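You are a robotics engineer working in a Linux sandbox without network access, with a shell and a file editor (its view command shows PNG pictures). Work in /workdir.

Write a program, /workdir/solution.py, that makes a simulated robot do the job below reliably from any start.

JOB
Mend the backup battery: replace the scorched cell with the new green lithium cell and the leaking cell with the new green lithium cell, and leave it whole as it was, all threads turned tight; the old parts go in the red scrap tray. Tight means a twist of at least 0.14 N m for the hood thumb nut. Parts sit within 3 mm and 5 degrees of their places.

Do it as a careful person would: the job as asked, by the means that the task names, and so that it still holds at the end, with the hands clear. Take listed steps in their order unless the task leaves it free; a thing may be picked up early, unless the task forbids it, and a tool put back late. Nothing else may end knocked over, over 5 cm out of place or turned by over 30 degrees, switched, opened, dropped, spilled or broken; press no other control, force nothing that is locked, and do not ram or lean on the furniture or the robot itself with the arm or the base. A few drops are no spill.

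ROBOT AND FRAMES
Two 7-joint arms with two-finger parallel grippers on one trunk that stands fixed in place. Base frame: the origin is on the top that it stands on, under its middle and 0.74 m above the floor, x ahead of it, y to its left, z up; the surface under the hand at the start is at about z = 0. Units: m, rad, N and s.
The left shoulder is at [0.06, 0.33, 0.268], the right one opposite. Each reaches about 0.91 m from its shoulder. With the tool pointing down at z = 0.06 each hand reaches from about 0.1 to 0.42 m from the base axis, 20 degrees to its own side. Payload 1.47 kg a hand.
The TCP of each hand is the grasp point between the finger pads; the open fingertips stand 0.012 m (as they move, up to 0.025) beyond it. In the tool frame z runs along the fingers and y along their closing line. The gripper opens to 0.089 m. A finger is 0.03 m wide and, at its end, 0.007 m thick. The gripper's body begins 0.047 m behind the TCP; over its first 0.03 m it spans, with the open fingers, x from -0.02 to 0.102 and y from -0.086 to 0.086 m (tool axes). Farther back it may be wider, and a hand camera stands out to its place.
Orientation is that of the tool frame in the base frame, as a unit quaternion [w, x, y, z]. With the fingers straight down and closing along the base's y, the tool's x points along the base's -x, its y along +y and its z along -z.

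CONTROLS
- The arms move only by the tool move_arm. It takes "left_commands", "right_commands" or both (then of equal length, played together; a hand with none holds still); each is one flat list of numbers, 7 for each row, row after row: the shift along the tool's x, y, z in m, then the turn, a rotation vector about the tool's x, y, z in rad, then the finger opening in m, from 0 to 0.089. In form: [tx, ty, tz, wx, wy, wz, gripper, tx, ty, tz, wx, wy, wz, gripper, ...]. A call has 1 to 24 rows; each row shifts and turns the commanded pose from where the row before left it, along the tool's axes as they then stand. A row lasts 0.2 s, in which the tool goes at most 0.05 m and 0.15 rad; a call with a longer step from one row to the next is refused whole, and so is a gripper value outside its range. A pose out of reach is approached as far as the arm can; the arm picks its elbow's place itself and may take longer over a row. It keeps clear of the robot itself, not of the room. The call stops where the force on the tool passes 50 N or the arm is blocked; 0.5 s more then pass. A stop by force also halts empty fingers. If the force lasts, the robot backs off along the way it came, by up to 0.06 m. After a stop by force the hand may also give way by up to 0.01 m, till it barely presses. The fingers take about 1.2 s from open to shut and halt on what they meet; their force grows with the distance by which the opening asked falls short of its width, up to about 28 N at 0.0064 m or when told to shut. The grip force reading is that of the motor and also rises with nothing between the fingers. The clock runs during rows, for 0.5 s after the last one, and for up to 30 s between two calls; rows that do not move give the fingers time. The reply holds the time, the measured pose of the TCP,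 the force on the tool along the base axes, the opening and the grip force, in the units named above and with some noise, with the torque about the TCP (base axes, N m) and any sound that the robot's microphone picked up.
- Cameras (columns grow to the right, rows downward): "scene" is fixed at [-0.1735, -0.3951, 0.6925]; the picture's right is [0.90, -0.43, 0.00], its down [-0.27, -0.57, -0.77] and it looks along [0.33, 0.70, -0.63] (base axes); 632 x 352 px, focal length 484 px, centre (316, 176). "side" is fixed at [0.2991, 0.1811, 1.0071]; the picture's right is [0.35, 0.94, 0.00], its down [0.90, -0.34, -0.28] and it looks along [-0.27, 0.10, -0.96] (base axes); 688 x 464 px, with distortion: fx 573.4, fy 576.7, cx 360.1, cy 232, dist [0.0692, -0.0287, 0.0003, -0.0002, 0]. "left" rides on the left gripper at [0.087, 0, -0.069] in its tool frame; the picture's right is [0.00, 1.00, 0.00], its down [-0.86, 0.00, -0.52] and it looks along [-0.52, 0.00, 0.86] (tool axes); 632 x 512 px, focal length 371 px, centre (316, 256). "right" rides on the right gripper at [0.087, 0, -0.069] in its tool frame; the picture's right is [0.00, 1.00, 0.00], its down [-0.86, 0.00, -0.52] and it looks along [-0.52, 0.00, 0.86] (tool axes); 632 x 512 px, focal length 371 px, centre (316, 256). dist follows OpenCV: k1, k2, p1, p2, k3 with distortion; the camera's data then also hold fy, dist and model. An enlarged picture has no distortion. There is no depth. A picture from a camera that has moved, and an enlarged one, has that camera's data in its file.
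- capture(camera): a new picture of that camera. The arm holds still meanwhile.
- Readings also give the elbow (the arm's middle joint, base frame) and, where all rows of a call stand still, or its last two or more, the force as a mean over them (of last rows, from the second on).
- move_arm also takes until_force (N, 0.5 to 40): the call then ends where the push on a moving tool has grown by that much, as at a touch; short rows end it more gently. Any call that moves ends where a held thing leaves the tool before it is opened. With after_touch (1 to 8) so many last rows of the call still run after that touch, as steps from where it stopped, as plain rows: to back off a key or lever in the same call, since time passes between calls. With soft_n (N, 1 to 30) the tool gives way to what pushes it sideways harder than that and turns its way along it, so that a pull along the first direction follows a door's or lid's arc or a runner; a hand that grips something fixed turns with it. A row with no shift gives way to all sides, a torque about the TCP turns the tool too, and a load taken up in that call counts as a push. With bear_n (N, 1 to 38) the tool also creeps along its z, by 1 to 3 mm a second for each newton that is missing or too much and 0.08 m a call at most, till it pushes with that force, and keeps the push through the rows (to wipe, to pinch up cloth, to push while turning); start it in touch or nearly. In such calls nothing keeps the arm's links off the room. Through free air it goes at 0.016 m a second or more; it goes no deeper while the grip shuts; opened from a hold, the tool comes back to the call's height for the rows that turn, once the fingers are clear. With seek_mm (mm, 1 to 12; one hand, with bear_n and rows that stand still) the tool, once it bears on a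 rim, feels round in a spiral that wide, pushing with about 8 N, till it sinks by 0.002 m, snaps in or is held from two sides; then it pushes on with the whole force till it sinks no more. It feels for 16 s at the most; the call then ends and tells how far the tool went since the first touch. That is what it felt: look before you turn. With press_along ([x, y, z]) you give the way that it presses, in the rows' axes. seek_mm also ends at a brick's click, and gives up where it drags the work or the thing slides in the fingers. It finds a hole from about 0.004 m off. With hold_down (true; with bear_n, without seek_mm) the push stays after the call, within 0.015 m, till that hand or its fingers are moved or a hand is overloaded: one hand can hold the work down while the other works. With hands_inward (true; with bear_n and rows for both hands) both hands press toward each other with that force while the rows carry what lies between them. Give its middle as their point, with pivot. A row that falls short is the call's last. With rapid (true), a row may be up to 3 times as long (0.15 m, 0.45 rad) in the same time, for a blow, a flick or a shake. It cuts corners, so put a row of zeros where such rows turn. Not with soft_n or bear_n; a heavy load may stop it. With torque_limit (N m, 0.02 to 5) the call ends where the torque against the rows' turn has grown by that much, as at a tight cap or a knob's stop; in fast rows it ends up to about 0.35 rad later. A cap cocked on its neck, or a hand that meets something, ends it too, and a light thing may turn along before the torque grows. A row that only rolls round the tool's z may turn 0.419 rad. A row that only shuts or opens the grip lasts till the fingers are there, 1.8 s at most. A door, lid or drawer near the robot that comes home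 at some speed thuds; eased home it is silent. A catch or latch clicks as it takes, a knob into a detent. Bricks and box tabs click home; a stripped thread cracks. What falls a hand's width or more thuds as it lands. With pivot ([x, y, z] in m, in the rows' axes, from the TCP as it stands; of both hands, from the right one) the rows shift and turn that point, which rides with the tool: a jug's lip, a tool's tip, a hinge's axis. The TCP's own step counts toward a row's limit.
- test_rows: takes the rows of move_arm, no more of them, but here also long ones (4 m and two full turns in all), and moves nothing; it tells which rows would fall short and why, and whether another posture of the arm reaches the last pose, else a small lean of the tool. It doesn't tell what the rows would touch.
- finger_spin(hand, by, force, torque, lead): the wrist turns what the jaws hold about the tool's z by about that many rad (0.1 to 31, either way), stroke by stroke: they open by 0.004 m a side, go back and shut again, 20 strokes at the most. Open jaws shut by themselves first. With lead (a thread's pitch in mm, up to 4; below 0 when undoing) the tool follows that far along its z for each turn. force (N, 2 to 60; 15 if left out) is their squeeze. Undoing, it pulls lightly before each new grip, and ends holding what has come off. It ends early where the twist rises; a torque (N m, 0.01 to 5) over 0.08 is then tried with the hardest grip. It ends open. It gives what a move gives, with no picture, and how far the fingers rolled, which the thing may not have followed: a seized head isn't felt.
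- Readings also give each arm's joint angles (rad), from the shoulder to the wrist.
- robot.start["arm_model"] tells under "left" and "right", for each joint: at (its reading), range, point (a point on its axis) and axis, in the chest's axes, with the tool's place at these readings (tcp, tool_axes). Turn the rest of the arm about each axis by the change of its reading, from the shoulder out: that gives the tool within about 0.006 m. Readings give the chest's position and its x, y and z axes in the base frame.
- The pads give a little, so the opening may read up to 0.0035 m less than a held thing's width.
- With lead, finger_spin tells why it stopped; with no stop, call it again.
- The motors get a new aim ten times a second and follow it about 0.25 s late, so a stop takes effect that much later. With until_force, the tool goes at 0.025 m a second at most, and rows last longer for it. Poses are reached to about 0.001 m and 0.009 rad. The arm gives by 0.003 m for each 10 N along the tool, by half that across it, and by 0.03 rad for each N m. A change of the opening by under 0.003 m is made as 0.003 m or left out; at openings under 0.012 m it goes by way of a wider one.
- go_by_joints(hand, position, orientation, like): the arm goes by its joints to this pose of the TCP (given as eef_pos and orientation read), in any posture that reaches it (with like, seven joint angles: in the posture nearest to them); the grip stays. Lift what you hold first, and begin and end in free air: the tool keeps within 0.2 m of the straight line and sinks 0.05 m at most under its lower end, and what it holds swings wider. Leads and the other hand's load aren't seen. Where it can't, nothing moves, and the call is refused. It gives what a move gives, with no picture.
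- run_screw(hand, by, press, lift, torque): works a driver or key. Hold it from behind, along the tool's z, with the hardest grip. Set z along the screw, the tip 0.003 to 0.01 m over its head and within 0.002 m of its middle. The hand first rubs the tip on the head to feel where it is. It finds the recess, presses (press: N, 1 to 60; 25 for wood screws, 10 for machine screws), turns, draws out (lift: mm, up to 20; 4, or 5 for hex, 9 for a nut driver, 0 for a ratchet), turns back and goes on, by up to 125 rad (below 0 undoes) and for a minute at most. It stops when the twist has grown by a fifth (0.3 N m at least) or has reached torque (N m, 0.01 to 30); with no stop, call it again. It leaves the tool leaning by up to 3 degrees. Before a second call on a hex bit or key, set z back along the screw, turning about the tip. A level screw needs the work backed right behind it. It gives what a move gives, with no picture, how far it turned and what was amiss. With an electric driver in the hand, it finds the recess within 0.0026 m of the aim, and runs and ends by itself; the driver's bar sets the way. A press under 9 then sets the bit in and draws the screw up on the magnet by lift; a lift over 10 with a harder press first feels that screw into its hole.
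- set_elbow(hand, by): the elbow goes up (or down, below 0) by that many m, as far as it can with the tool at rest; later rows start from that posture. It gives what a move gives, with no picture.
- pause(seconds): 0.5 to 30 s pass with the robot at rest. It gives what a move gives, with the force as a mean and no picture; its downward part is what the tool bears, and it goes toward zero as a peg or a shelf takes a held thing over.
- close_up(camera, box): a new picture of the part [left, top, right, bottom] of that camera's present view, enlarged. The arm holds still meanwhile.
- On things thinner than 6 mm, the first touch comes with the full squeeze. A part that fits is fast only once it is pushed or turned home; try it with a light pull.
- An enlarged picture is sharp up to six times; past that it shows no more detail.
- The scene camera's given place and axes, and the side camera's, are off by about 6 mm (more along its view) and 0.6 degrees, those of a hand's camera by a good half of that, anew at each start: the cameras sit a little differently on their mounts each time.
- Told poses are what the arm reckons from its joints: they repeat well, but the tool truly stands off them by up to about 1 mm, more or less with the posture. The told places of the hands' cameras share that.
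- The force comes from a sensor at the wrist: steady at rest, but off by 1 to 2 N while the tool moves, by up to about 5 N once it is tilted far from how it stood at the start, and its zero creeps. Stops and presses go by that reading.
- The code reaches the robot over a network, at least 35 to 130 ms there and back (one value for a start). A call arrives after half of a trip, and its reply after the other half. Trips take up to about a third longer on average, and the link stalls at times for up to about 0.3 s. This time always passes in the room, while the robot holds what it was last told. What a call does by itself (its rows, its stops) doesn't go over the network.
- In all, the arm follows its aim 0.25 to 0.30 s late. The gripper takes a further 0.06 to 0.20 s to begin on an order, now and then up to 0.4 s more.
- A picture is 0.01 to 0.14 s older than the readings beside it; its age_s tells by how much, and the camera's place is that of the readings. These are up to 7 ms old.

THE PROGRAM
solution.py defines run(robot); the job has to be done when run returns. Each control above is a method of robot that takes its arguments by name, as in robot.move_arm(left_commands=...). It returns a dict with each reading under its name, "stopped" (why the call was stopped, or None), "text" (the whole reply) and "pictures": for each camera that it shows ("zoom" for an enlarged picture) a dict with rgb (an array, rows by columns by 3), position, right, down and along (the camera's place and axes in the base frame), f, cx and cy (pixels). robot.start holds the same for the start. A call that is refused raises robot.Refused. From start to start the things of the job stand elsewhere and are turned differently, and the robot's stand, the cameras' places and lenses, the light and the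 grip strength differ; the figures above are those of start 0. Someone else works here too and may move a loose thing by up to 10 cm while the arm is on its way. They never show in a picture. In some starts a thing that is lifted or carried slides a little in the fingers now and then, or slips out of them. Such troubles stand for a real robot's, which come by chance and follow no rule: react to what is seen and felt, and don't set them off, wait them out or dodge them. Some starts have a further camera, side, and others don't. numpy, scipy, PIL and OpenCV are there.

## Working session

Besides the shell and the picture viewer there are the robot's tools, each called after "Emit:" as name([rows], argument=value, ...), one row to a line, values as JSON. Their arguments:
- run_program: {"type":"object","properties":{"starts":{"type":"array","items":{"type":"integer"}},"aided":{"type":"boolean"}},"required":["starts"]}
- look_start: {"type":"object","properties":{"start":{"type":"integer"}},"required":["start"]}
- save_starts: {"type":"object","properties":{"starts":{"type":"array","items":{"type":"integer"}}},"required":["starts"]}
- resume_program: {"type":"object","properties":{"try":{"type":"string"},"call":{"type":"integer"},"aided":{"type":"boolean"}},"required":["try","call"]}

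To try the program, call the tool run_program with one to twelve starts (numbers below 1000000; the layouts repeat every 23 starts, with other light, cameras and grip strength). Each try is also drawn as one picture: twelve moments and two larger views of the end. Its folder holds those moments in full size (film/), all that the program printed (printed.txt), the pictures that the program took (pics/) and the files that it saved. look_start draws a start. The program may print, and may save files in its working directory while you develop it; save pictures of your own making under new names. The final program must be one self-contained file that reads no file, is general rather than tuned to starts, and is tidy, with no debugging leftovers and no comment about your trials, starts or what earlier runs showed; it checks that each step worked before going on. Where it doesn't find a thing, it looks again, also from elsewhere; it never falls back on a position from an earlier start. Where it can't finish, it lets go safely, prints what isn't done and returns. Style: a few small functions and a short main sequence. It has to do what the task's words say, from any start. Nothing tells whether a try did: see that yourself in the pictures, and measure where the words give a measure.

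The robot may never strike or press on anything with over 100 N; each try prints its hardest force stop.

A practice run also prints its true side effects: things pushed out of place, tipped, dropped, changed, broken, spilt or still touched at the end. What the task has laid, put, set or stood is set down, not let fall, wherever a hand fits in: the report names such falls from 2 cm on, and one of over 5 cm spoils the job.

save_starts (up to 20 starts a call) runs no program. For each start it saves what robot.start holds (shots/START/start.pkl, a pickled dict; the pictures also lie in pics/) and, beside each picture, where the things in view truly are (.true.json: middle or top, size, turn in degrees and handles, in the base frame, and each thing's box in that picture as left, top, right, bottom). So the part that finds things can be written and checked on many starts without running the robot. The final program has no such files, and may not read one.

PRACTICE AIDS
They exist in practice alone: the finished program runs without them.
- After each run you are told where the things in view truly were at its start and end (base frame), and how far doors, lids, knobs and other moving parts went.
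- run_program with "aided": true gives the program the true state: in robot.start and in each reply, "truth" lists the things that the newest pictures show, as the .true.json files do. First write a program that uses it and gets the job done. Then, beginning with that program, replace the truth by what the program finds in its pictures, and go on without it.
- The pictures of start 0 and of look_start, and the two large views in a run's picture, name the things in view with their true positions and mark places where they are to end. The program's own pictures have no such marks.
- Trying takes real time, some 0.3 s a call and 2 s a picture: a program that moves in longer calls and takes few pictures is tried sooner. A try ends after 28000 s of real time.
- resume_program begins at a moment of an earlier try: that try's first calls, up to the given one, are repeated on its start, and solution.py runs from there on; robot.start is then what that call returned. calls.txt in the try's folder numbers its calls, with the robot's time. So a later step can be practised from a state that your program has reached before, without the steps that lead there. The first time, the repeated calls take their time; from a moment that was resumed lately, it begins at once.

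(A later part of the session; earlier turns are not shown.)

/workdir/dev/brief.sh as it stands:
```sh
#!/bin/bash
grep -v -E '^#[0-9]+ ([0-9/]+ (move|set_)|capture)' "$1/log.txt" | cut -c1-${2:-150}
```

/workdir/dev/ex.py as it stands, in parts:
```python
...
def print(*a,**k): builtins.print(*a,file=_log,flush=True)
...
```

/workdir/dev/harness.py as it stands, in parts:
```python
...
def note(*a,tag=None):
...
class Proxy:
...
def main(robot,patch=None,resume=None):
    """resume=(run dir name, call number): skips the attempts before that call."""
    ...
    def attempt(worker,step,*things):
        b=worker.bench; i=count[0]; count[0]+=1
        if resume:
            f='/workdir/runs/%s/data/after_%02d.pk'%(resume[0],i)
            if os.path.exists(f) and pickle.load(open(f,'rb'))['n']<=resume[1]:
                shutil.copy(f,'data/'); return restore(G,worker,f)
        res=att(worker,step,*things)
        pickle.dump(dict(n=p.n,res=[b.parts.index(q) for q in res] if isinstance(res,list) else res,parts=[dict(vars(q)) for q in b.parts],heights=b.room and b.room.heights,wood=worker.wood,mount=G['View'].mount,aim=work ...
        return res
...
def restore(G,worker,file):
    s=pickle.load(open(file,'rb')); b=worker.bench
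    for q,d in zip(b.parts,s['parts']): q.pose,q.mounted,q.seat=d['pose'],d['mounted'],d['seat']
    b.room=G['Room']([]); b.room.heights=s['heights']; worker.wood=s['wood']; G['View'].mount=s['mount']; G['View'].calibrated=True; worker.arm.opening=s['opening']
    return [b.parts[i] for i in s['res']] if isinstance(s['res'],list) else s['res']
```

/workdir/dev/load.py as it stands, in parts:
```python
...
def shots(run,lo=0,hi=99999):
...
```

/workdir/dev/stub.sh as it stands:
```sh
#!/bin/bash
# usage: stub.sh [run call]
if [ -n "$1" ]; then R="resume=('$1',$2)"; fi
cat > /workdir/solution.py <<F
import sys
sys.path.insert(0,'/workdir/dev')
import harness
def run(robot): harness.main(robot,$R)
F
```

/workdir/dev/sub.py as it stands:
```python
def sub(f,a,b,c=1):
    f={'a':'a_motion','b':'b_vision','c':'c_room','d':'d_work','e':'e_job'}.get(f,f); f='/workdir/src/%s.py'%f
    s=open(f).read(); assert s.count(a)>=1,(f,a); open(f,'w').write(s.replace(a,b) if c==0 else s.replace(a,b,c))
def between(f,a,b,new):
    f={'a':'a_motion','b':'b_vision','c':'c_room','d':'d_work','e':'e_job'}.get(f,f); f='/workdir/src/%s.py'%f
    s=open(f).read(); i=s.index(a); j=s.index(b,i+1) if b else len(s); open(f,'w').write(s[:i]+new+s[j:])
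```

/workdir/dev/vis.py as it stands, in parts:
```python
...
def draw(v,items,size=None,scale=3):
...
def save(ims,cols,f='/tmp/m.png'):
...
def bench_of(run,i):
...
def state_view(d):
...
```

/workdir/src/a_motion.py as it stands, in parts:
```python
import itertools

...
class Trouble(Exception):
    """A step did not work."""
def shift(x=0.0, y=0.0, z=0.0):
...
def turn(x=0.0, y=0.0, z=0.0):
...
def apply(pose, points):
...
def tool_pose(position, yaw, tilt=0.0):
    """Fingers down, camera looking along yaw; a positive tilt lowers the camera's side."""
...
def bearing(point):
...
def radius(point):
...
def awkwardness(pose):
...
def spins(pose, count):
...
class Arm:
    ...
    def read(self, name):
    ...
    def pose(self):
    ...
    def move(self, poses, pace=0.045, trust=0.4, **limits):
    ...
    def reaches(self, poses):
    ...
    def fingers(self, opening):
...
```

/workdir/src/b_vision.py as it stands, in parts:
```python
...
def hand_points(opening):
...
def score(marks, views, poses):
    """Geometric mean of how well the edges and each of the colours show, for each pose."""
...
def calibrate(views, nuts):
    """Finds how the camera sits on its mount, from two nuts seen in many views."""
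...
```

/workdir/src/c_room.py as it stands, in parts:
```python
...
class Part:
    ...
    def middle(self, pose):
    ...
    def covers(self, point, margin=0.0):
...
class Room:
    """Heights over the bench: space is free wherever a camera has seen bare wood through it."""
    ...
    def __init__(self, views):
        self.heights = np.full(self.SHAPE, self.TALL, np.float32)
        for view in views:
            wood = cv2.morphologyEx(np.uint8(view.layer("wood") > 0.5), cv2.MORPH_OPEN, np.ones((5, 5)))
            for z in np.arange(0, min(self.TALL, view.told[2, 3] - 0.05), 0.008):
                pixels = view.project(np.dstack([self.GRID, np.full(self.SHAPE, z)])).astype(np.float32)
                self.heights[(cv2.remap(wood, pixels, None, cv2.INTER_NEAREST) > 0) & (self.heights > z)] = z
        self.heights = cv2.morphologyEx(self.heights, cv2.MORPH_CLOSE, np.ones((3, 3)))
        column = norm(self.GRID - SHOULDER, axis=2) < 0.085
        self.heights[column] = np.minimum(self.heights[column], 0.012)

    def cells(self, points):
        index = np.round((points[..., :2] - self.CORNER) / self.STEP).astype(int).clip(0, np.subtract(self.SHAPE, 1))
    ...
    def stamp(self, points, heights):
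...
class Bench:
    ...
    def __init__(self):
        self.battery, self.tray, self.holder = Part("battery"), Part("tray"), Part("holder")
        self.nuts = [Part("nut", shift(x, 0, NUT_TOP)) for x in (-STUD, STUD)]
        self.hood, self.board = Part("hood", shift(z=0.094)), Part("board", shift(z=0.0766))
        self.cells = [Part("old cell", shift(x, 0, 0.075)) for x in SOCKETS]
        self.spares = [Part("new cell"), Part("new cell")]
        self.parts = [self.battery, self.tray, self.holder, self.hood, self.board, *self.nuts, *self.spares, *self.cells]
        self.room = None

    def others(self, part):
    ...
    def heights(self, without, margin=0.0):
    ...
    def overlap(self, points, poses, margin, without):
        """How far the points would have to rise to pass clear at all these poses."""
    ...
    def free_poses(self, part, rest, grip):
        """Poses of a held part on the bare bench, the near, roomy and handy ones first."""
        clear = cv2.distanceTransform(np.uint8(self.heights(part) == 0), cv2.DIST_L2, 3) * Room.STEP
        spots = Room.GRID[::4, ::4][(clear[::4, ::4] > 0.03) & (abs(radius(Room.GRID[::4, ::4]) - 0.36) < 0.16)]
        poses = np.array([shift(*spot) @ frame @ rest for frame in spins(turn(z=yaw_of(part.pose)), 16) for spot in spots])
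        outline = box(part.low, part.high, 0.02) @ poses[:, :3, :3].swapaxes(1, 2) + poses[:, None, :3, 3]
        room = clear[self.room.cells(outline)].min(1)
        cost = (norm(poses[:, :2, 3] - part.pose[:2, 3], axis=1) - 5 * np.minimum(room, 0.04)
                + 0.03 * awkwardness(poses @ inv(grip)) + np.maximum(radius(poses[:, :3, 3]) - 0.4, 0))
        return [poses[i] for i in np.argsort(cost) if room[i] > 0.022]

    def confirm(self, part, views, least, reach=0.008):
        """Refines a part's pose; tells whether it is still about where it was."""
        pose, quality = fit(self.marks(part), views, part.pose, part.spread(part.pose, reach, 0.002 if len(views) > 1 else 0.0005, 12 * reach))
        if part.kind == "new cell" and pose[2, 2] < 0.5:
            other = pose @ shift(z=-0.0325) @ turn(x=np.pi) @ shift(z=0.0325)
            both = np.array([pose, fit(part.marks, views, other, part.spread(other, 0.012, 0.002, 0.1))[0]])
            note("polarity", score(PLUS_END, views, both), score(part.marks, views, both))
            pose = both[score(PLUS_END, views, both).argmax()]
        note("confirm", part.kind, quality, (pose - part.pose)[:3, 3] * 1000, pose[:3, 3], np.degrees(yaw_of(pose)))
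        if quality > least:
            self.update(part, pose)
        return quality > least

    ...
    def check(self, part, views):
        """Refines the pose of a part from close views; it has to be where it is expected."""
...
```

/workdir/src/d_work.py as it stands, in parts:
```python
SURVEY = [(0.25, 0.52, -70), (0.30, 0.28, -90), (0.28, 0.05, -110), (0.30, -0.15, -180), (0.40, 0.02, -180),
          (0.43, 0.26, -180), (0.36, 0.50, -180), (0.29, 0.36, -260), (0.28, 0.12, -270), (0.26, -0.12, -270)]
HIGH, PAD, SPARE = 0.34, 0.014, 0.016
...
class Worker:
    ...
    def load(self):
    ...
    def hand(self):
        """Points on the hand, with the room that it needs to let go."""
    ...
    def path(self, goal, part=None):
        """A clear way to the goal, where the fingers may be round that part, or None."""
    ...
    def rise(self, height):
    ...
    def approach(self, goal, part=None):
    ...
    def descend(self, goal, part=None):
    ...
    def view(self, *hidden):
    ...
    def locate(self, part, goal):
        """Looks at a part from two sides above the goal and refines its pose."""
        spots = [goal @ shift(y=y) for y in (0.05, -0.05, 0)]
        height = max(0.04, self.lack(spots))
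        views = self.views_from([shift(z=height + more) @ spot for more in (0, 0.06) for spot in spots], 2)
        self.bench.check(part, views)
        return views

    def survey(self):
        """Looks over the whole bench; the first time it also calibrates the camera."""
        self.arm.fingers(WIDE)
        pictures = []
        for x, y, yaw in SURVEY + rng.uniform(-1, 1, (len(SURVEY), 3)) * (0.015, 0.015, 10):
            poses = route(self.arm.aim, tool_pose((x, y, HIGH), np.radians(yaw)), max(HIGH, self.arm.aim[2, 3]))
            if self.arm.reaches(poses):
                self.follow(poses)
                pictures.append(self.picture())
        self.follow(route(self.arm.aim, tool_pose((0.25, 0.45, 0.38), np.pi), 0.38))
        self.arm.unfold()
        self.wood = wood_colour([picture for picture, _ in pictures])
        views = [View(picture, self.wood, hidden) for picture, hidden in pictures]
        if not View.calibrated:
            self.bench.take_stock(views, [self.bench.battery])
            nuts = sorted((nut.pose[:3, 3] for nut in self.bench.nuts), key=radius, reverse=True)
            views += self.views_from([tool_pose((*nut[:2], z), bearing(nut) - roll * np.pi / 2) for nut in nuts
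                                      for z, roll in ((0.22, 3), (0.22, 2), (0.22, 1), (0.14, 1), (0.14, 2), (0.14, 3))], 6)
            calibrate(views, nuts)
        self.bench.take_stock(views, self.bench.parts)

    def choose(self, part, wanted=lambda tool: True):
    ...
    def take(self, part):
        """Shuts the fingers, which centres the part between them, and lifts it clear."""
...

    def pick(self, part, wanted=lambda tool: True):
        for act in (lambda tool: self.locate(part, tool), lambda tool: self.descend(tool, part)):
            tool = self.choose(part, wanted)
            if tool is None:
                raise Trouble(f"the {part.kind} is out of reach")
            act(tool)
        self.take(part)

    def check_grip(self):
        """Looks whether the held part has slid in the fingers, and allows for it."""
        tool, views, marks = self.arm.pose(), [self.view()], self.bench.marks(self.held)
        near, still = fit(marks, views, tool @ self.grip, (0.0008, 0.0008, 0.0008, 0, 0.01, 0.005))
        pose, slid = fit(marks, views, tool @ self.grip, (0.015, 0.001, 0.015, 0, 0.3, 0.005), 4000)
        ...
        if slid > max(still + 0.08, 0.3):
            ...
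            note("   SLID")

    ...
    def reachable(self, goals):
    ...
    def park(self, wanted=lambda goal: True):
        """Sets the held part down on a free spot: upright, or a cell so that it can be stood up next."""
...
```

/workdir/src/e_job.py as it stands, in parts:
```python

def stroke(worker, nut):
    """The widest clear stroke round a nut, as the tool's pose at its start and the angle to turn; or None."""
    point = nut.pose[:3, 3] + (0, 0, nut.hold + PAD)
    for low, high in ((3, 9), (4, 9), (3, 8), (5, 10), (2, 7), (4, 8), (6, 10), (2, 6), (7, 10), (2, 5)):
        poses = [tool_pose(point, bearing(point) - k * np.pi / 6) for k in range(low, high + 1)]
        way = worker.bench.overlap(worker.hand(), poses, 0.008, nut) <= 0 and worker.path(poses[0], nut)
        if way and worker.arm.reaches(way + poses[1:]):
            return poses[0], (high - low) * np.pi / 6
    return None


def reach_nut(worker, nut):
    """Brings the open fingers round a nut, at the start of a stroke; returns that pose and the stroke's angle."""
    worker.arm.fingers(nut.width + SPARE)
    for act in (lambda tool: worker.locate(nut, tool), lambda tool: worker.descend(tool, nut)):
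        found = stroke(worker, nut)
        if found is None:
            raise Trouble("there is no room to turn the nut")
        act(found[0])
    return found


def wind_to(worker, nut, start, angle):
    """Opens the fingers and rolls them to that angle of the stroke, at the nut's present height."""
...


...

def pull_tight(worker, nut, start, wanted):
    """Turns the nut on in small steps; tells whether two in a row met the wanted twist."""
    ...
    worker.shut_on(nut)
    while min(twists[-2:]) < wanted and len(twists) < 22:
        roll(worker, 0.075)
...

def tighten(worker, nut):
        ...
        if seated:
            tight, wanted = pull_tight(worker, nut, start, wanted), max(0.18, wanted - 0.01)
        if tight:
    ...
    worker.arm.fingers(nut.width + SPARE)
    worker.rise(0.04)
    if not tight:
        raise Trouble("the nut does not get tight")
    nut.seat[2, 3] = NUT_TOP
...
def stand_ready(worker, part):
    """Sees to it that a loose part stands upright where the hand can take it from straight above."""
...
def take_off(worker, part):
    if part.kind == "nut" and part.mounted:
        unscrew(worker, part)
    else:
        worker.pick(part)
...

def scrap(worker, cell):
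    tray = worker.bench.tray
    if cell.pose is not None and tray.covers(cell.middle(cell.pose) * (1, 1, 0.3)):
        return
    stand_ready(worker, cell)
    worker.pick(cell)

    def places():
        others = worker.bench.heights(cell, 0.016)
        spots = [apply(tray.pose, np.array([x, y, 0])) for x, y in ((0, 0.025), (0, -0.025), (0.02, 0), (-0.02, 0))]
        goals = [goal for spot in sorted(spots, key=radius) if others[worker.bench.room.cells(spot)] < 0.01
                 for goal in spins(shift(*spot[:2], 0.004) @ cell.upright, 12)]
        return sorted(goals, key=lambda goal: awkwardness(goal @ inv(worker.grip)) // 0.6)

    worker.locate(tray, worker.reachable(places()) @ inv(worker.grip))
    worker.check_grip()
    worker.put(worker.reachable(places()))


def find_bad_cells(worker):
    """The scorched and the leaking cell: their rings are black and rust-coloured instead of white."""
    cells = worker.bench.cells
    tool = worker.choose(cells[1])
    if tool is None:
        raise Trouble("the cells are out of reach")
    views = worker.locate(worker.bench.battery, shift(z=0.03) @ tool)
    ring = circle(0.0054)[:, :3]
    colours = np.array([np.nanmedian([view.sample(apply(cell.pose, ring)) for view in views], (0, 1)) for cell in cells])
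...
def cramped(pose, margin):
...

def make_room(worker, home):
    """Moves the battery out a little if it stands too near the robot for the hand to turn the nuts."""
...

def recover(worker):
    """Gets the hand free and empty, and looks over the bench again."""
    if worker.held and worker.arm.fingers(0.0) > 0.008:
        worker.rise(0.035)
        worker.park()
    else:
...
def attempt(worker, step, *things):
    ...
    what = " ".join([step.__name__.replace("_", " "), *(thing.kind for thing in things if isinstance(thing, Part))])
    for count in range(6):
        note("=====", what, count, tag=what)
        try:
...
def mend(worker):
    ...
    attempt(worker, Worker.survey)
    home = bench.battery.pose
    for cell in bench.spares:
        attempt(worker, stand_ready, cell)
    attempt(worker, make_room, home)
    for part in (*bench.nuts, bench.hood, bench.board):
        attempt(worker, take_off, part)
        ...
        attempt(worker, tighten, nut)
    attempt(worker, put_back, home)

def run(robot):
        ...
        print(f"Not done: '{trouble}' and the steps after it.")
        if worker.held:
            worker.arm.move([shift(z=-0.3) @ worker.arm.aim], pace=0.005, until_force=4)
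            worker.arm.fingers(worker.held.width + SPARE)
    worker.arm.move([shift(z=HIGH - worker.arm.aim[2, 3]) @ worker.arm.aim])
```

```bash
cd /workdir; awk '/===== mount hood 4/,/===== mount hood 5/' runs/024_start3/log.txt | tail -9 | cut -c1-220;  awk '/===== mount hood 5/,0' runs/024_start3/log.txt | grep -v -E '^#[0-9]+ (capt|[0-9/]+ set)' | sed -n '1,3p;22,60p' | cut -c1-200; echo;  awk '/===== stand ready new cell 1 @383/,/===== stand ready new cell 2/' runs/024_start22/log.txt | tail -16 | cut -c1-220
```

```text
confirm nut 0.607 [-0.0413 -0.0573 0.2384] [0.3167 0.4121 0.0135] 75.459
confirm old cell 0.430 [0.3281 -0.2152 -0.2644] [0.2273 -0.0025 0.0688] 90.000
confirm old cell 0.599 [0.0000 0.0000 0.0000] [0.2363 0.0284 0.0686] 90.000
#1119 1546/866 move l 1  p [0.2499, 0.4504, 0.3799] F [0.6, -0.3, 0.6] Tz 0.01 w 0.068 J [-0.1, -0.9, -0.2, 2.3, -0.2, 1.7, -0.3] 
#1121 1548/866 move l 1  p [0.2499, 0.4504, 0.3799] F [0.5, -0.7, 0.3] Tz 0.01 w 0.068 J [-0.1, -0.9, -0.2, 2.3, -0.2, 1.7, -0.3] 
#1125 1554/868 move l 24  p [0.1282, 0.1766, 0.1122] F [0.3, -0.4, 0.6] Tz 0.0 w 0.068 J [0.9, -1.2, 0.4, 3.2, 0.4, 1.2, -1.2] 
#1126 1554/869 move l 1  p [0.1282, 0.1764, 0.1125] F [0.3, -0.5, 0.7] Tz 0.01 w 0.068 J [0.9, -1.2, 0.4, 3.2, 0.4, 1.2, -1.2]  left hand out of reach, approached as far as the arm can: row 1 (row 1: the arm would meet t
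TROUBLE the arm stopped: out of reach
===== mount hood 5 @1126
===== mount hood 5 @1126
#1127 1556/869 move l 1  p [0.1282, 0.1764, 0.1125] F [0.5, -0.4, 0.9] Tz 0.01 w 0.084 J [0.9, -1.2, 0.4, 3.2, 0.4, 1.2, -1.2] 
#1128 1558/870 move l 4 {'until_force': 12} p [0.128, 0.1772, 0.1532] F [0.1, -0.1, 0.7] Tz 0.0 w 0.084 J [0.8, -1.3, 0.4, 3.1, 0.3, 1.4, -1.2] 
confirm nut 0.649 [-0.0789 -0.0269 0.2985] [0.3323 0.1075 0.0133] 112.500
confirm nut 0.605 [0.0807 0.0304 -0.2677] [0.3167 0.4121 0.0132] 75.459
confirm old cell 0.428 [-0.3310 0.0907 0.1447] [0.2270 -0.0024 0.0690] 90.000
confirm old cell 0.589 [-0.0439 0.0102 0.1898] [0.2363 0.0285 0.0688] 90.000
#1165 1615/898 move l 1  p [0.2499, 0.4496, 0.3798] F [0.7, -0.2, 0.2] Tz 0.01 w 0.068 J [-0.1, -0.9, -0.2, 2.3, -0.2, 1.7, -0.3] 
#1167 1616/899 move l 1  p [0.2499, 0.4496, 0.3798] F [0.7, -0.5, 0.1] Tz 0.0 w 0.068 J [-0.1, -0.9, -0.2, 2.3, -0.2, 1.7, -0.3] 
#1171 1624/901 move l 24  p [0.1274, 0.1772, 0.1125] F [0.7, 0.0, 0.2] Tz 0.0 w 0.068 J [1.9, -1.5, -0.9, 3.1, -0.9, 1.6, -0.2] 
#1172 1624/902 move l 1  p [0.1274, 0.1775, 0.0675] F [0.6, 0.3, 0.8] Tz 0.01 w 0.068 J [1.9, -1.7, -1.2, 3.2, -1.2, 1.7, -0.1] 
#1176 1628/903 move l 6  p [0.2171, 0.1323, 0.0683] F [0.7, -0.2, 0.2] Tz 0.0 w 0.068 J [2.1, -1.6, -1.4, 2.9, -1.4, 1.6, -0.2] 
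confirm hood 0.836 [0.4494 0.2047 0.1356] [0.1721 0.1551 0.0232] 63.440
#1179 1631/905 move l 1  p [0.2172, 0.132, 0.0687] F [0.4, -0.5, 0.5] Tz 0.0 w 0.068 J [1.3, -0.5, -0.4, 3.0, -0.4, 0.6, -0.9] 
#1183 1633/906 move l 3  p [0.1721, 0.1552, 0.0681] F [0.6, 0.2, 0.7] Tz 0.0 w 0.068 J [1.2, -0.7, -0.4, 3.1, -0.4, 0.7, -0.8] 
#1184 1635/906 move l 4 {'until_force': 4} p [0.1725, 0.1553, 0.0283] F [0.4, -0.3, 0.3] Tz 0.0 w 0.068 J [1.2, -0.5, -0.4, 3.2, -0.4, 0.5, -0.8] 
   arrived [-0.38 -0.21 -0.09 -2.10 3.40 1.71]
#1185 1638/907 move l 1  p [0.1724, 0.1556, 0.0281] F [0.6, -0.1, 0.4] Tz 0.01 w 0.0519 J [1.2, -0.5, -0.4, 3.2, -0.4, 0.5, -0.8] 
#1186 1639/908 move l 2 {'until_force': 12} p [0.1728, 0.1553, 0.0404] F [0.6, -0.5, 0.2] Tz 0.0 w 0.0519 J [1.2, -0.6, -0.4, 3.2, -0.4, 0.5, -0.8] 
#1189 1642/910 move l 12  p [0.2673, 0.2632, 0.2348] F [0.5, -0.1, -0.1] Tz 0.0 w 0.0519 J [1.0, -1.1, -0.5, 2.7, -0.4, 1.5, -0.9] 
#1192 1645/912 move l 5  p [0.3678, 0.2553, 0.235] F [0.8, -0.2, -0.1] Tz 0.01 w 0.0519 J [1.1, -0.7, -0.7, 2.5, -0.5, 1.3, -1.0] 
confirm battery 0.049 [-8.52 -6.63 2.00] [0.3095 0.2515 0.0014] 83.020
TROUBLE the battery is not where it was
#1195 1653/916 move l 24 {'until_force': 4} p [0.367, 0.2549, 0.1177] F [0.6, -0.2, 0.0] Tz 0.01 w 0.0519 J [0.4, -0.4, -0.2, 2.7, -0.1, 0.8, -1.3] 
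#1196 1654/917 move l 24 {'until_force': 4} p [0.3671, 0.2551, 0.1028] F [0.4, -0.2, 1.7] Tz 0.02 w 0.0519 J [0.4, -0.3, -0.2, 2.8, -0.1, 0.7, -1.3] STOP stopped in row 5 (left hand): the force on the
#1197 1656/918 move l 1  p [0.3675, 0.255, 0.1025] F [2.9, -0.4, -0.5] Tz 0.02 w 0.0676 J [0.4, -0.3, -0.2, 2.8, -0.1, 0.7, -1.3] 
#1198 1658/919 move l 6  p [0.3655, 0.255, 0.34] F [0.8, -0.4, 0.4] Tz 0.01 w 0.068 J [0.4, -0.6, -0.1, 2.2, -0.1, 1.5, -1.3] 

   (8 tests failed; last: left hand would fall short: row 7 (row 7: the arm would meet the robot's body; short by 0.079 m and 0.0 rad; no clear posture reaches the last pose from here))
#433 316/267 move l 18  p [0.1626, 0.2128, 0.0843] F [-0.7, 0.2, 0.2] Tz 0.03 w 0.034 J [0.1, -0.7, 0.5, 3.0, 0.6, 1.2, 0.2] 
#434 capture
   (1 tests failed; last: left hand would fall short: row 3, 4 (row 3: the arm would meet the robot's body; short by 0.01 m and 0.0 rad; no clear posture reaches the last pose from here))
#437 318/268 move l 4  p [0.1587, 0.2626, 0.0838] F [-0.4, 0.3, 0.2] Tz 0.03 w 0.034 J [-0.0, -0.8, 0.4, 3.1, 0.4, 1.3, 0.1] 
#438 capture
polarity [0.3386 0.3178] [0.6223 0.4568]
confirm new cell 0.622 [-2.57 -0.73 -1.02] [0.0954 0.2551 0.0071] -174.086
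#439 319/269 move l 1  p [0.159, 0.2624, 0.0839] F [-0.6, 0.5, 0.2] Tz 0.04 w 0.034 J [-0.0, -0.8, 0.4, 3.1, 0.4, 1.3, 0.1] 
   (9 tests failed; last: left hand would fall short: row 2, 3 (row 2: the arm would meet the robot's body; short by 0.013 m and 0.0 rad; no clear posture reaches the last pose from here)
#451 321/272 move l 2  p [0.1568, 0.2616, 0.0837] F [-0.6, 0.4, 0.2] Tz 0.04 w 0.034 J [-0.0, -0.8, 0.4, 3.1, 0.4, 1.3, 0.1] 
#452 324/273 move l 6 {'until_force': 4} p [0.1565, 0.2613, 0.0314] F [-0.5, 0.6, 0.3] Tz 0.05 w 0.034 J [-0.0, -0.5, 0.5, 3.1, 0.5, 1.0, 0.1] 
   arrived [-0.48 0.10 0.08 0.56 -1.64 0.62]
#453 325/273 move l 1  p [0.1565, 0.2613, 0.0314] F [-0.5, 0.6, 0.4] Tz 0.05 w 0.0 J [-0.0, -0.5, 0.5, 3.1, 0.5, 1.0, 0.1] 
TROUBLE the fingers missed the new cell
===== stand ready new cell 2 @453
```

```bash
cd /workdir/dev; python - <<'E'
from vis import *
S=shots('024_start22',430,470)
ims=[]
for d in S[:2]+S[2:5]+shots('024_start22',471,495)[3:4]:
    v,b=state_view(d); im=cv2.resize(draw(v,[(NEW_CELL,b.spares[1].pose)] if b.spares[1].pose is not None else [],None,1),(474,384)); cv2.putText(im,str(d['n']),(5,20),0,0.7,(255,255,0),2); ims.append(im)
save(ims,3)
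E
```

```text
(no output)
```

View /tmp/m.png

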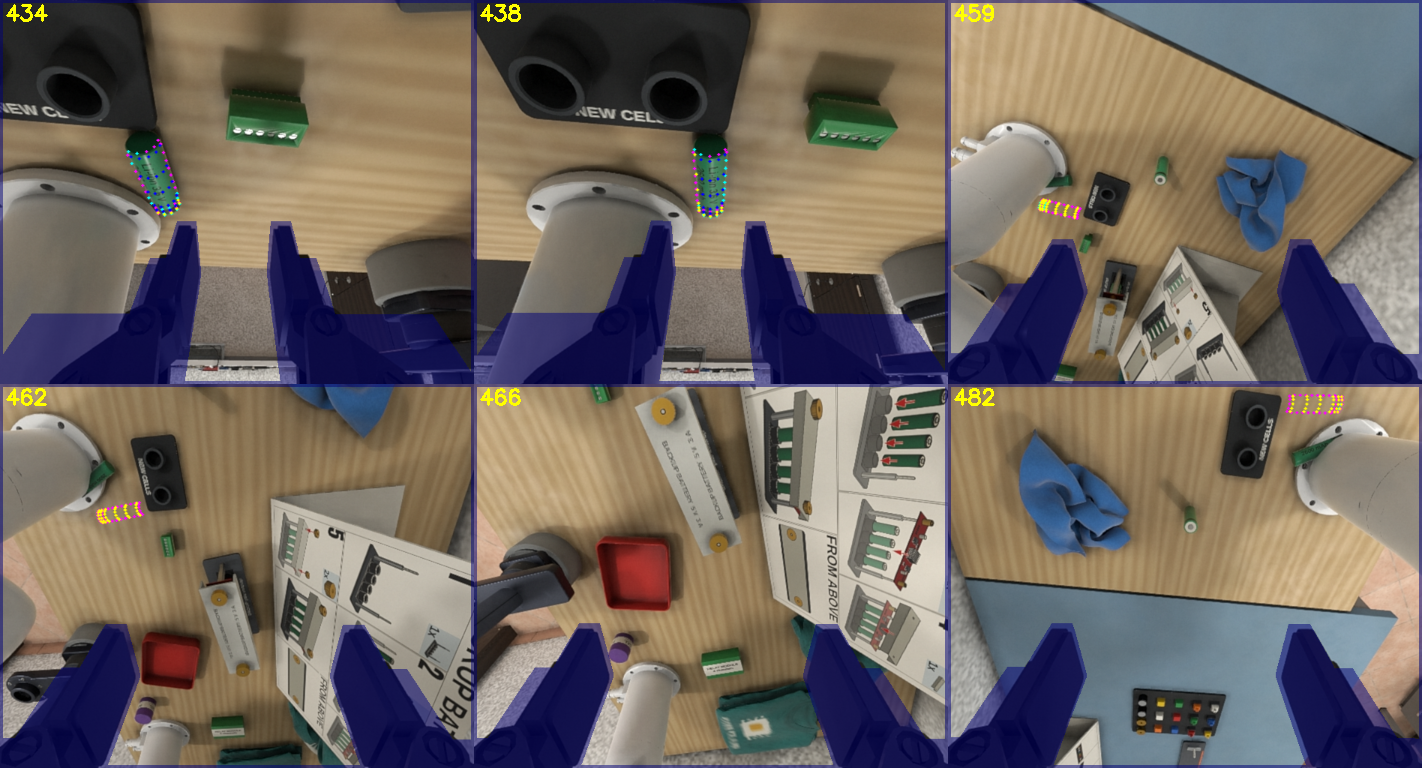

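```bash
cd /workdir; sed -n '450,454p' runs/024_start22/calls.txt; cat > solution.py <<'E'
import sys
sys.path.insert(0,'/workdir/dev')
import harness, numpy as np
def patch(G):
    def m(w):
        arm=w.arm; arm.opening=0.034; w.wood=np.zeros(3)
        def tr(tag):
            harness.note(tag,arm.pose()[:3,3],arm.read('gripper_width'),[(q['centre'],q['yaw']) for q in w.robot.capture(camera='left')['truth'] if 'lithium' in q['name']])
        tr('above')
        z=arm.aim[2,3]-0.0314
        for i in range(4):
            arm.move([G['shift'](z=-z/4)@arm.aim],pace=0.01); tr('down')
        for o in (0.024,0.02,0.016,0.0):
            arm.fingers(o); tr('shut')
        arm.move([G['shift'](z=0.02)@arm.aim],pace=0.01); tr('up')
    G['mend']=m
def run(robot): harness.main(robot,patch,resume=('024_start22',451))
E
```

```text
450 319.9 s test_rows
451 320.9 s move_arm
452 323.7 s move_arm
453 325.1 s move_arm
454 326.4 s move_arm
```

Emit:
resume_program(try="024_start22", call=451, aided=true)

```text
start 22: the program ran to its end; ended at 335 s after 20 calls; force stops 0; side effects: none; picture: runs/025_start22/film.png
truly, at the start (base frame, m): backup battery base middle [0.278, 0.083, 0.054], turned -82.0 degrees; green lithium cell middle [0.13, 0.259, 0.009], turned -84.0 degrees; green lithium cell middle [0.261, 0.347, 0.009], turned -91.0 degrees; grey battery hood middle [0.278, 0.083, 0.082], turned -82.0 degrees; hood thumb nut middle [0.268, 0.157, 0.1], turned -82.0 degrees; hood thumb nut middle [0.288, 0.01, 0.1], turned -82.0 degrees; red scrap tray top [0.135, -0.054, 0.004], turned -16.0 degrees; battery leaflet middle [0.448, 0.048, 0.133], turned -90.0 degrees; blue cloth middle [0.43, 0.425, 0.022], its own corners [[0.35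, 0.465, 0.009], [0.375, 0.435, 0.001], [0.477, 0.326, 0.001], [0.423, 0.507, 0.006]], 21% lying open; teal t-shirt middle [0.479, -0.283, 0.035], its own corners (two of the hem, then the upper outer ends) [[0.56, -0.287, 0.002], [0.484, -0.306, 0.001], [0.463, -0.184, 0.001], [0.54, -0.356, 0.003]], the middle of its top edge [0.387, -0.23, 0.002], 17% lying open; new cell holder middle [0.198, 0.304, 0.01], turned -91.0 degrees
truly, at the end (base frame, m): backup battery base middle [0.278, 0.083, 0.054], turned -82.0 degrees; green lithium cell middle [0.104, 0.309, 0.009], turned -62.0 degrees; green lithium cell middle [0.263, 0.414, 0.033], turned 173.0 degrees; grey battery hood middle [0.278, 0.083, 0.082], turned -82.0 degrees; hood thumb nut middle [0.268, 0.157, 0.1], turned -82.0 degrees; hood thumb nut middle [0.288, 0.01, 0.1], turned -82.0 degrees; red scrap tray top [0.135, -0.054, 0.004], turned -16.0 degrees; six pole terminal middle [0.188, 0.202, 0.011], turned -92.0 degrees; new cell holder middle [0.197, 0.304, 0.01], turned -90.0 degrees; folded teal t-shirt middle [0.293, -0.511, 0.031], turned -89.0 degrees; folded teal t-shirt middle [0.302, -0.506, 0.01], turned -91.0 degrees; relay box middle [0.228, -0.298, 0.013], turned -90.0 degrees; teal t-shirt middle [0.479, -0.283, 0.035], its own corners (two of the hem, then the upper outer ends) [[0.56, -0.287, 0.002], [0.484, -0.306, 0.001], [0.463, -0.184, 0.001], [0.54, -0.356, 0.003]], the middle of its top edge [0.387, -0.23, 0.002], 17% lying open; battery leaflet middle [0.448, 0.048, 0.133], turned -90.0 degrees
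The battery is mended.
```

```bash
cd /workdir; dev/brief.sh runs/025_start22 250
```

```text
above [0.1570 0.2616 0.0837] [0.0340] [([0.13, 0.259, 0.009], -84.0), ([0.263, 0.414, 0.033], 173.0)]
down [0.1568 0.2612 0.0707] [0.0340] [([0.111, 0.293, 0.009], -80.0), ([0.263, 0.414, 0.033], 173.0)]
down [0.1566 0.2620 0.0575] [0.0340] [([0.104, 0.309, 0.009], -62.0), ([0.263, 0.414, 0.033], 173.0)]
down [0.1570 0.2618 0.0445] [0.0340] [([0.104, 0.309, 0.009], -62.0), ([0.263, 0.414, 0.033], 173.0)]
down [0.1573 0.2618 0.0315] [0.0340] [([0.104, 0.309, 0.009], -62.0), ([0.263, 0.414, 0.033], 173.0)]
shut [0.1571 0.2618 0.0315] [0.0240] [([0.104, 0.309, 0.009], -62.0), ([0.263, 0.414, 0.033], 173.0)]
shut [0.1572 0.2618 0.0315] [0.0200] [([0.104, 0.309, 0.009], -62.0), ([0.263, 0.414, 0.033], 173.0)]
shut [0.1572 0.2618 0.0314] [0.0160] [([0.104, 0.309, 0.009], -62.0), ([0.263, 0.414, 0.033], 173.0)]
shut [0.1572 0.2618 0.0314] [0.0000] [([0.104, 0.309, 0.009], -62.0), ([0.263, 0.414, 0.033], 173.0)]
up [0.1569 0.2618 0.0515] [0.0000] [([0.104, 0.309, 0.009], -62.0), ([0.263, 0.414, 0.033], 173.0)]
```

```bash
cd /workdir/dev; python - <<'E'
from vis import *
b,s=bench_of('024_start3',4)
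for nut in b.nuts:
    nut=nut if nut.mounted else None
    if nut is None: continue
    point=nut.pose[:3,3]+(0,0,0.0145); print(point)
    H=hand_points(0.038)
    for k in range(2,11):
        T=tool_pose(point,bearing(point)-k*np.pi/6); P=apply(T,H)
        out=[]
        for m in (0.0,0.004,0.008):
            o=b.heights(nut,m)[b.room.cells(P)]-P[:,2]; out.append((round(o.max(),3),H[o.argmax()].round(3).tolist()))
        print(k,out)
h=b.room.heights; i,j=b.room.cells(np.array([0.36,0.33]))
print(np.round(h[i:i+30,j]*1000)); i,j=b.room.cells(np.array([0.36,0.18]));print(np.round(h[i:i+30,j]*1000))
E
python /tmp/list.py 2>/dev/null | cut -c1-220 | head -30
```

```text
[0.32309486 0.33176295 0.12141523]
2 [(np.float64(-0.003), [-0.015, -0.019, 0.024]), (np.float64(-0.003), [-0.015, -0.019, 0.024]), (np.float64(-0.003), [-0.015, -0.019, 0.024])]
3 [(np.float64(-0.003), [-0.015, -0.019, 0.024]), (np.float64(-0.003), [-0.015, -0.019, 0.024]), (np.float64(-0.003), [-0.015, -0.019, 0.024])]
4 [(np.float64(-0.003), [-0.015, -0.019, 0.024]), (np.float64(-0.003), [-0.015, -0.019, 0.024]), (np.float64(-0.003), [-0.015, -0.019, 0.024])]
5 [(np.float64(-0.003), [-0.015, -0.019, 0.024]), (np.float64(0.003), [0.112, 0.023, -0.052]), (np.float64(0.011), [0.112, 0.023, -0.052])]
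6 [(np.float64(0.035), [0.118, -0.012, -0.052]), (np.float64(0.043), [0.118, -0.012, -0.052]), (np.float64(0.059), [0.118, 0.0, -0.052])]
7 [(np.float64(0.019), [0.118, -0.023, -0.052]), (np.float64(0.027), [0.118, -0.023, -0.052]), (np.float64(0.043), [0.118, -0.023, -0.052])]
8 [(np.float64(-0.003), [-0.005, -0.019, 0.024]), (np.float64(-0.003), [-0.01, -0.019, 0.024]), (np.float64(-0.003), [-0.01, -0.019, 0.024])]
9 [(np.float64(-0.003), [-0.01, -0.019, 0.024]), (np.float64(-0.003), [-0.015, -0.019, 0.024]), (np.float64(-0.003), [-0.015, -0.019, 0.024])]
10 [(np.float64(-0.003), [-0.015, -0.019, 0.024]), (np.float64(-0.003), [-0.015, -0.019, 0.024]), (np.float64(-0.003), [-0.015, -0.019, 0.024])]
[  0.   0.   0.   0.   0.   0.  24.  40.  48.  64.  80.  88. 104. 112.
 128. 144. 152. 168. 184. 192. 208. 216. 232. 240. 248. 256. 264. 272.
 280. 300.]
[  0.   0.   0.   0.   0.   0.   0.  24.  40.  56.  64.  80.  88. 104.
 120. 128. 144. 160. 168. 184. 192. 208. 216. 232. 248. 256. 272. 280.
 288. 296.]
```

```bash
cd /workdir; PYTHONPATH=dev python - <<'E'
from sub import *
between('e','def stroke','def reach_nut','''def stroke(worker, nut):
    """The widest clear stroke round a nut, as the tool's pose at its start and the angle to turn."""
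    point, step = nut.pose[:3, 3] + (0, 0, nut.hold + PAD), np.pi / 12
    poses = {k: tool_pose(point, bearing(point) - k * step) for k in range(3, 22)}
    clear = {k for k, pose in poses.items() if worker.bench.overlap(worker.hand(), [pose], 0.008, nut) <= 0}
    spans = [range(low, low + count + 1) for count in (12, 10, 8, 6, 4)
             for low in sorted(clear, key=lambda low: abs(low + count / 2 - 12))]
    for span in filter(clear.issuperset, spans):
        way = worker.path(poses[span[0]], nut)
        if way and worker.arm.reaches(way + [poses[k] for k in span[2::2]]):
            return poses[span[0]], (len(span) - 1) * step
    raise Trouble("there is no room to turn the nut")


''')
between('e','def reach_nut','def wind_to','''def reach_nut(worker, nut):
    """Brings the open fingers round a nut, at the start of a stroke; returns that pose and the stroke's angle."""
    worker.arm.fingers(nut.width + SPARE)
    worker.locate(nut, stroke(worker, nut)[0])
    start, angle = stroke(worker, nut)
    worker.reach(nut, start)
    return start, angle


''')
sub('e','def pull_tight(worker, nut, start, wanted):','def pull_tight(worker, nut, start, angle, wanted):')
sub('e','len(twists) < 22:','0.075 * (len(twists) - 2) < min(angle, 1.5):')
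sub('e','pull_tight(worker, nut, start, wanted), max','pull_tight(worker, nut, start, angle, wanted), max')
sub('e','''    if part.kind == "nut" and part.mounted:
        unscrew''','''    if part.kind == "nut" and part.mounted:
        make_room(worker)
        unscrew''')
between('e','def make_room','def recover','''def make_room(worker):
    """Moves the whole battery out a little if it stands too near the robot for the hand to turn the nuts."""
    bench, battery = worker.bench, worker.bench.battery
    if all(nut.mounted for nut in bench.nuts) and cramped(battery.pose, 0):
        worker.pick(battery)
        if bench.home is None:
            bench.home = battery.pose @ shift(z=-battery.pose[2, 3])
        worker.park(lambda goal: not cramped(goal, 0.015) and goal[:3, 0] @ bench.home[:3, 0] > 0.85)


def put_back(worker):
    battery, home = worker.bench.battery, worker.bench.home
    if home is not None and norm(battery.pose[:2, 3] - home[:2, 3]) > 0.015:
        worker.pick(battery, lambda tool: worker.path(home @ inv(battery.pose) @ tool, battery))
        worker.approach(home @ inv(worker.grip))
        worker.check_grip()
        worker.put(home)


''')
sub('e','''    home = bench.battery.pose
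''','')
sub('e','''    attempt(worker, make_room, home)
''','')
sub('e','attempt(worker, put_back, home)','attempt(worker, put_back)')
sub('c','''        self.room = None
''','''        self.room = self.home = None
''')
sub('e','''    if worker.held and worker.arm.fingers(0.0) > 0.008:
        worker.rise(0.035)''','''    if worker.held and worker.arm.fingers(0.0) > 0.008:
        worker.bench.room.stamp(apply(worker.arm.pose(), worker.load()) * (1, 1, 0.5), worker.bench.room.heights)
        worker.rise(0.035)''')
sub('e','range(6):\n        note','range(8):\n        note')
between('e','def scrap','def find_bad_cells','''def scrap(worker, cell):
    bench, tray = worker.bench, worker.bench.tray

    def scrapped():
        return cell.pose is not None and tray.covers(cell.middle(cell.pose) * (1, 1, 0.3))

    def place():
        heights = bench.heights(cell, 0.016)
        spots = apply(tray.pose, np.array([(0, 0.025, 0), (0, -0.025, 0), (0.02, 0, 0), (-0.02, 0, 0)]))
        goals = [goal for spot in sorted(spots, key=radius) if heights[bench.room.cells(spot)] < 0.01
                 for goal in spins(shift(*spot[:2], 0.004) @ cell.upright, 12)]
        return worker.reachable(sorted(goals, key=lambda goal: awkwardness(goal @ inv(worker.grip)) // 0.6))

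    if tray.pose is None:
        raise Trouble("the tray is not to be seen")
    if not scrapped():
        stand_ready(worker, cell)
        worker.pick(cell)
        worker.locate(tray, place() @ inv(worker.grip))
        worker.check_grip()
        worker.put(place())
        bench.check(cell, worker.locate(tray, worker.arm.aim))
    if not scrapped():
        raise Trouble("the old cell is not in the tray")


''')
sub('e','''        if worker.held:
            worker.arm.move([shift(z=-0.3) @ worker.arm.aim], pace=0.005, until_force=4)
            worker.arm.fingers(worker.held.width + SPARE)
''','''        with contextlib.suppress(Trouble, robot.Refused):
            free_hand(worker)
        if worker.held:
            worker.arm.move([shift(z=-0.3) @ worker.arm.aim], pace=0.005, until_force=4)
            worker.arm.fingers(worker.held.width + SPARE)
''')
sub('e','''def recover(worker):
    """Gets the hand free and empty, and looks over the bench again."""''','''def free_hand(worker):
    """Sets down what the hand still holds, and lifts the open fingers clear."""''')
sub('e','''        worker.rise(0.04)
    worker.survey()
''','''        worker.rise(0.04)
''')
sub('e','''                recover(worker)
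''','''                free_hand(worker)
                worker.survey()
''')
sub('a','import itertools','import contextlib\nimport itertools')
# worker
sub('d','''        spots = [goal @ shift(y=y) for y in (0.05, -0.05, 0)]
''','''        aside = 0.09 if self.held and not self.held.round else 0.05
        spots = [goal @ shift(y=y) for y in (aside, -aside, 0)]
''')
between('d','    def pick','    def check_grip','''    def reach(self, part, tool):
        """Brings the open fingers round a part and looks whether it is still there."""
        self.descend(tool, part)
        if not self.bench.confirm(part, [self.view()], 0.3, 0.002):
            raise Trouble(f"the {part.kind} is not between the fingers")

    def pick(self, part, wanted=lambda tool: True):
        for act in (self.locate, self.reach):
            tool = self.choose(part, wanted)
            if tool is None:
                raise Trouble(f"the {part.kind} is out of reach")
            act(part, tool)
        self.take(part)

''')
sub('d','''            calibrate(views, nuts)
''','''            calibrate(views, nuts)
            self.bench.check(self.bench.battery, views[-3:])
''')
sub('d','(0.43, 0.26, -180)','(0.45, 0.26, -180)')
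sub('c','''            pose = both[score(PLUS_END, views, both).argmax()]
''','''            pose = both[(score(PLUS_END, views, both) * score(part.marks, views, both)).argmax()]
''')
sub('c','if part.kind == "new cell" and pose[2, 2] < 0.5:','if part.kind == "new cell" and pose[2, 2] < 0.5 and len(views) > 1:')
sub('c','''        self.heights[column] = np.minimum(self.heights[column], 0.012)
''','''        self.heights[column] = np.minimum(self.heights[column], 0.012)
        self.heights[-4:] = 1.0
''')
sub('c','''spots = Room.GRID[::4, ::4][(clear[::4, ::4] > 0.03) & (abs(radius(Room.GRID[::4, ::4]) - 0.36) < 0.16)]''',
 '''spots = Room.GRID[::3, ::3][(clear[::3, ::3] > 0.03) & (abs(radius(Room.GRID[::3, ::3]) - 0.33) < 0.13)]''')
sub('c','np.maximum(radius(poses[:, :3, 3]) - 0.4, 0))','2 * np.maximum(abs(radius(poses[:, :3, 3]) - 0.31) - 0.07, 0))')
sub('c','if room[i] > 0.022]','if room[i] > 0.012]')
E
sed -i "s/parts=\[dict(vars(q)) for q in b.parts\],/home=b.home,parts=[dict(vars(q)) for q in b.parts],/; s/    b.room=G\['Room'\](\[\]); /    b.home=s.get('home'); b.room=G['Room']([]); /" dev/harness.py; dev/stub.sh
```

```text
(no output)
```

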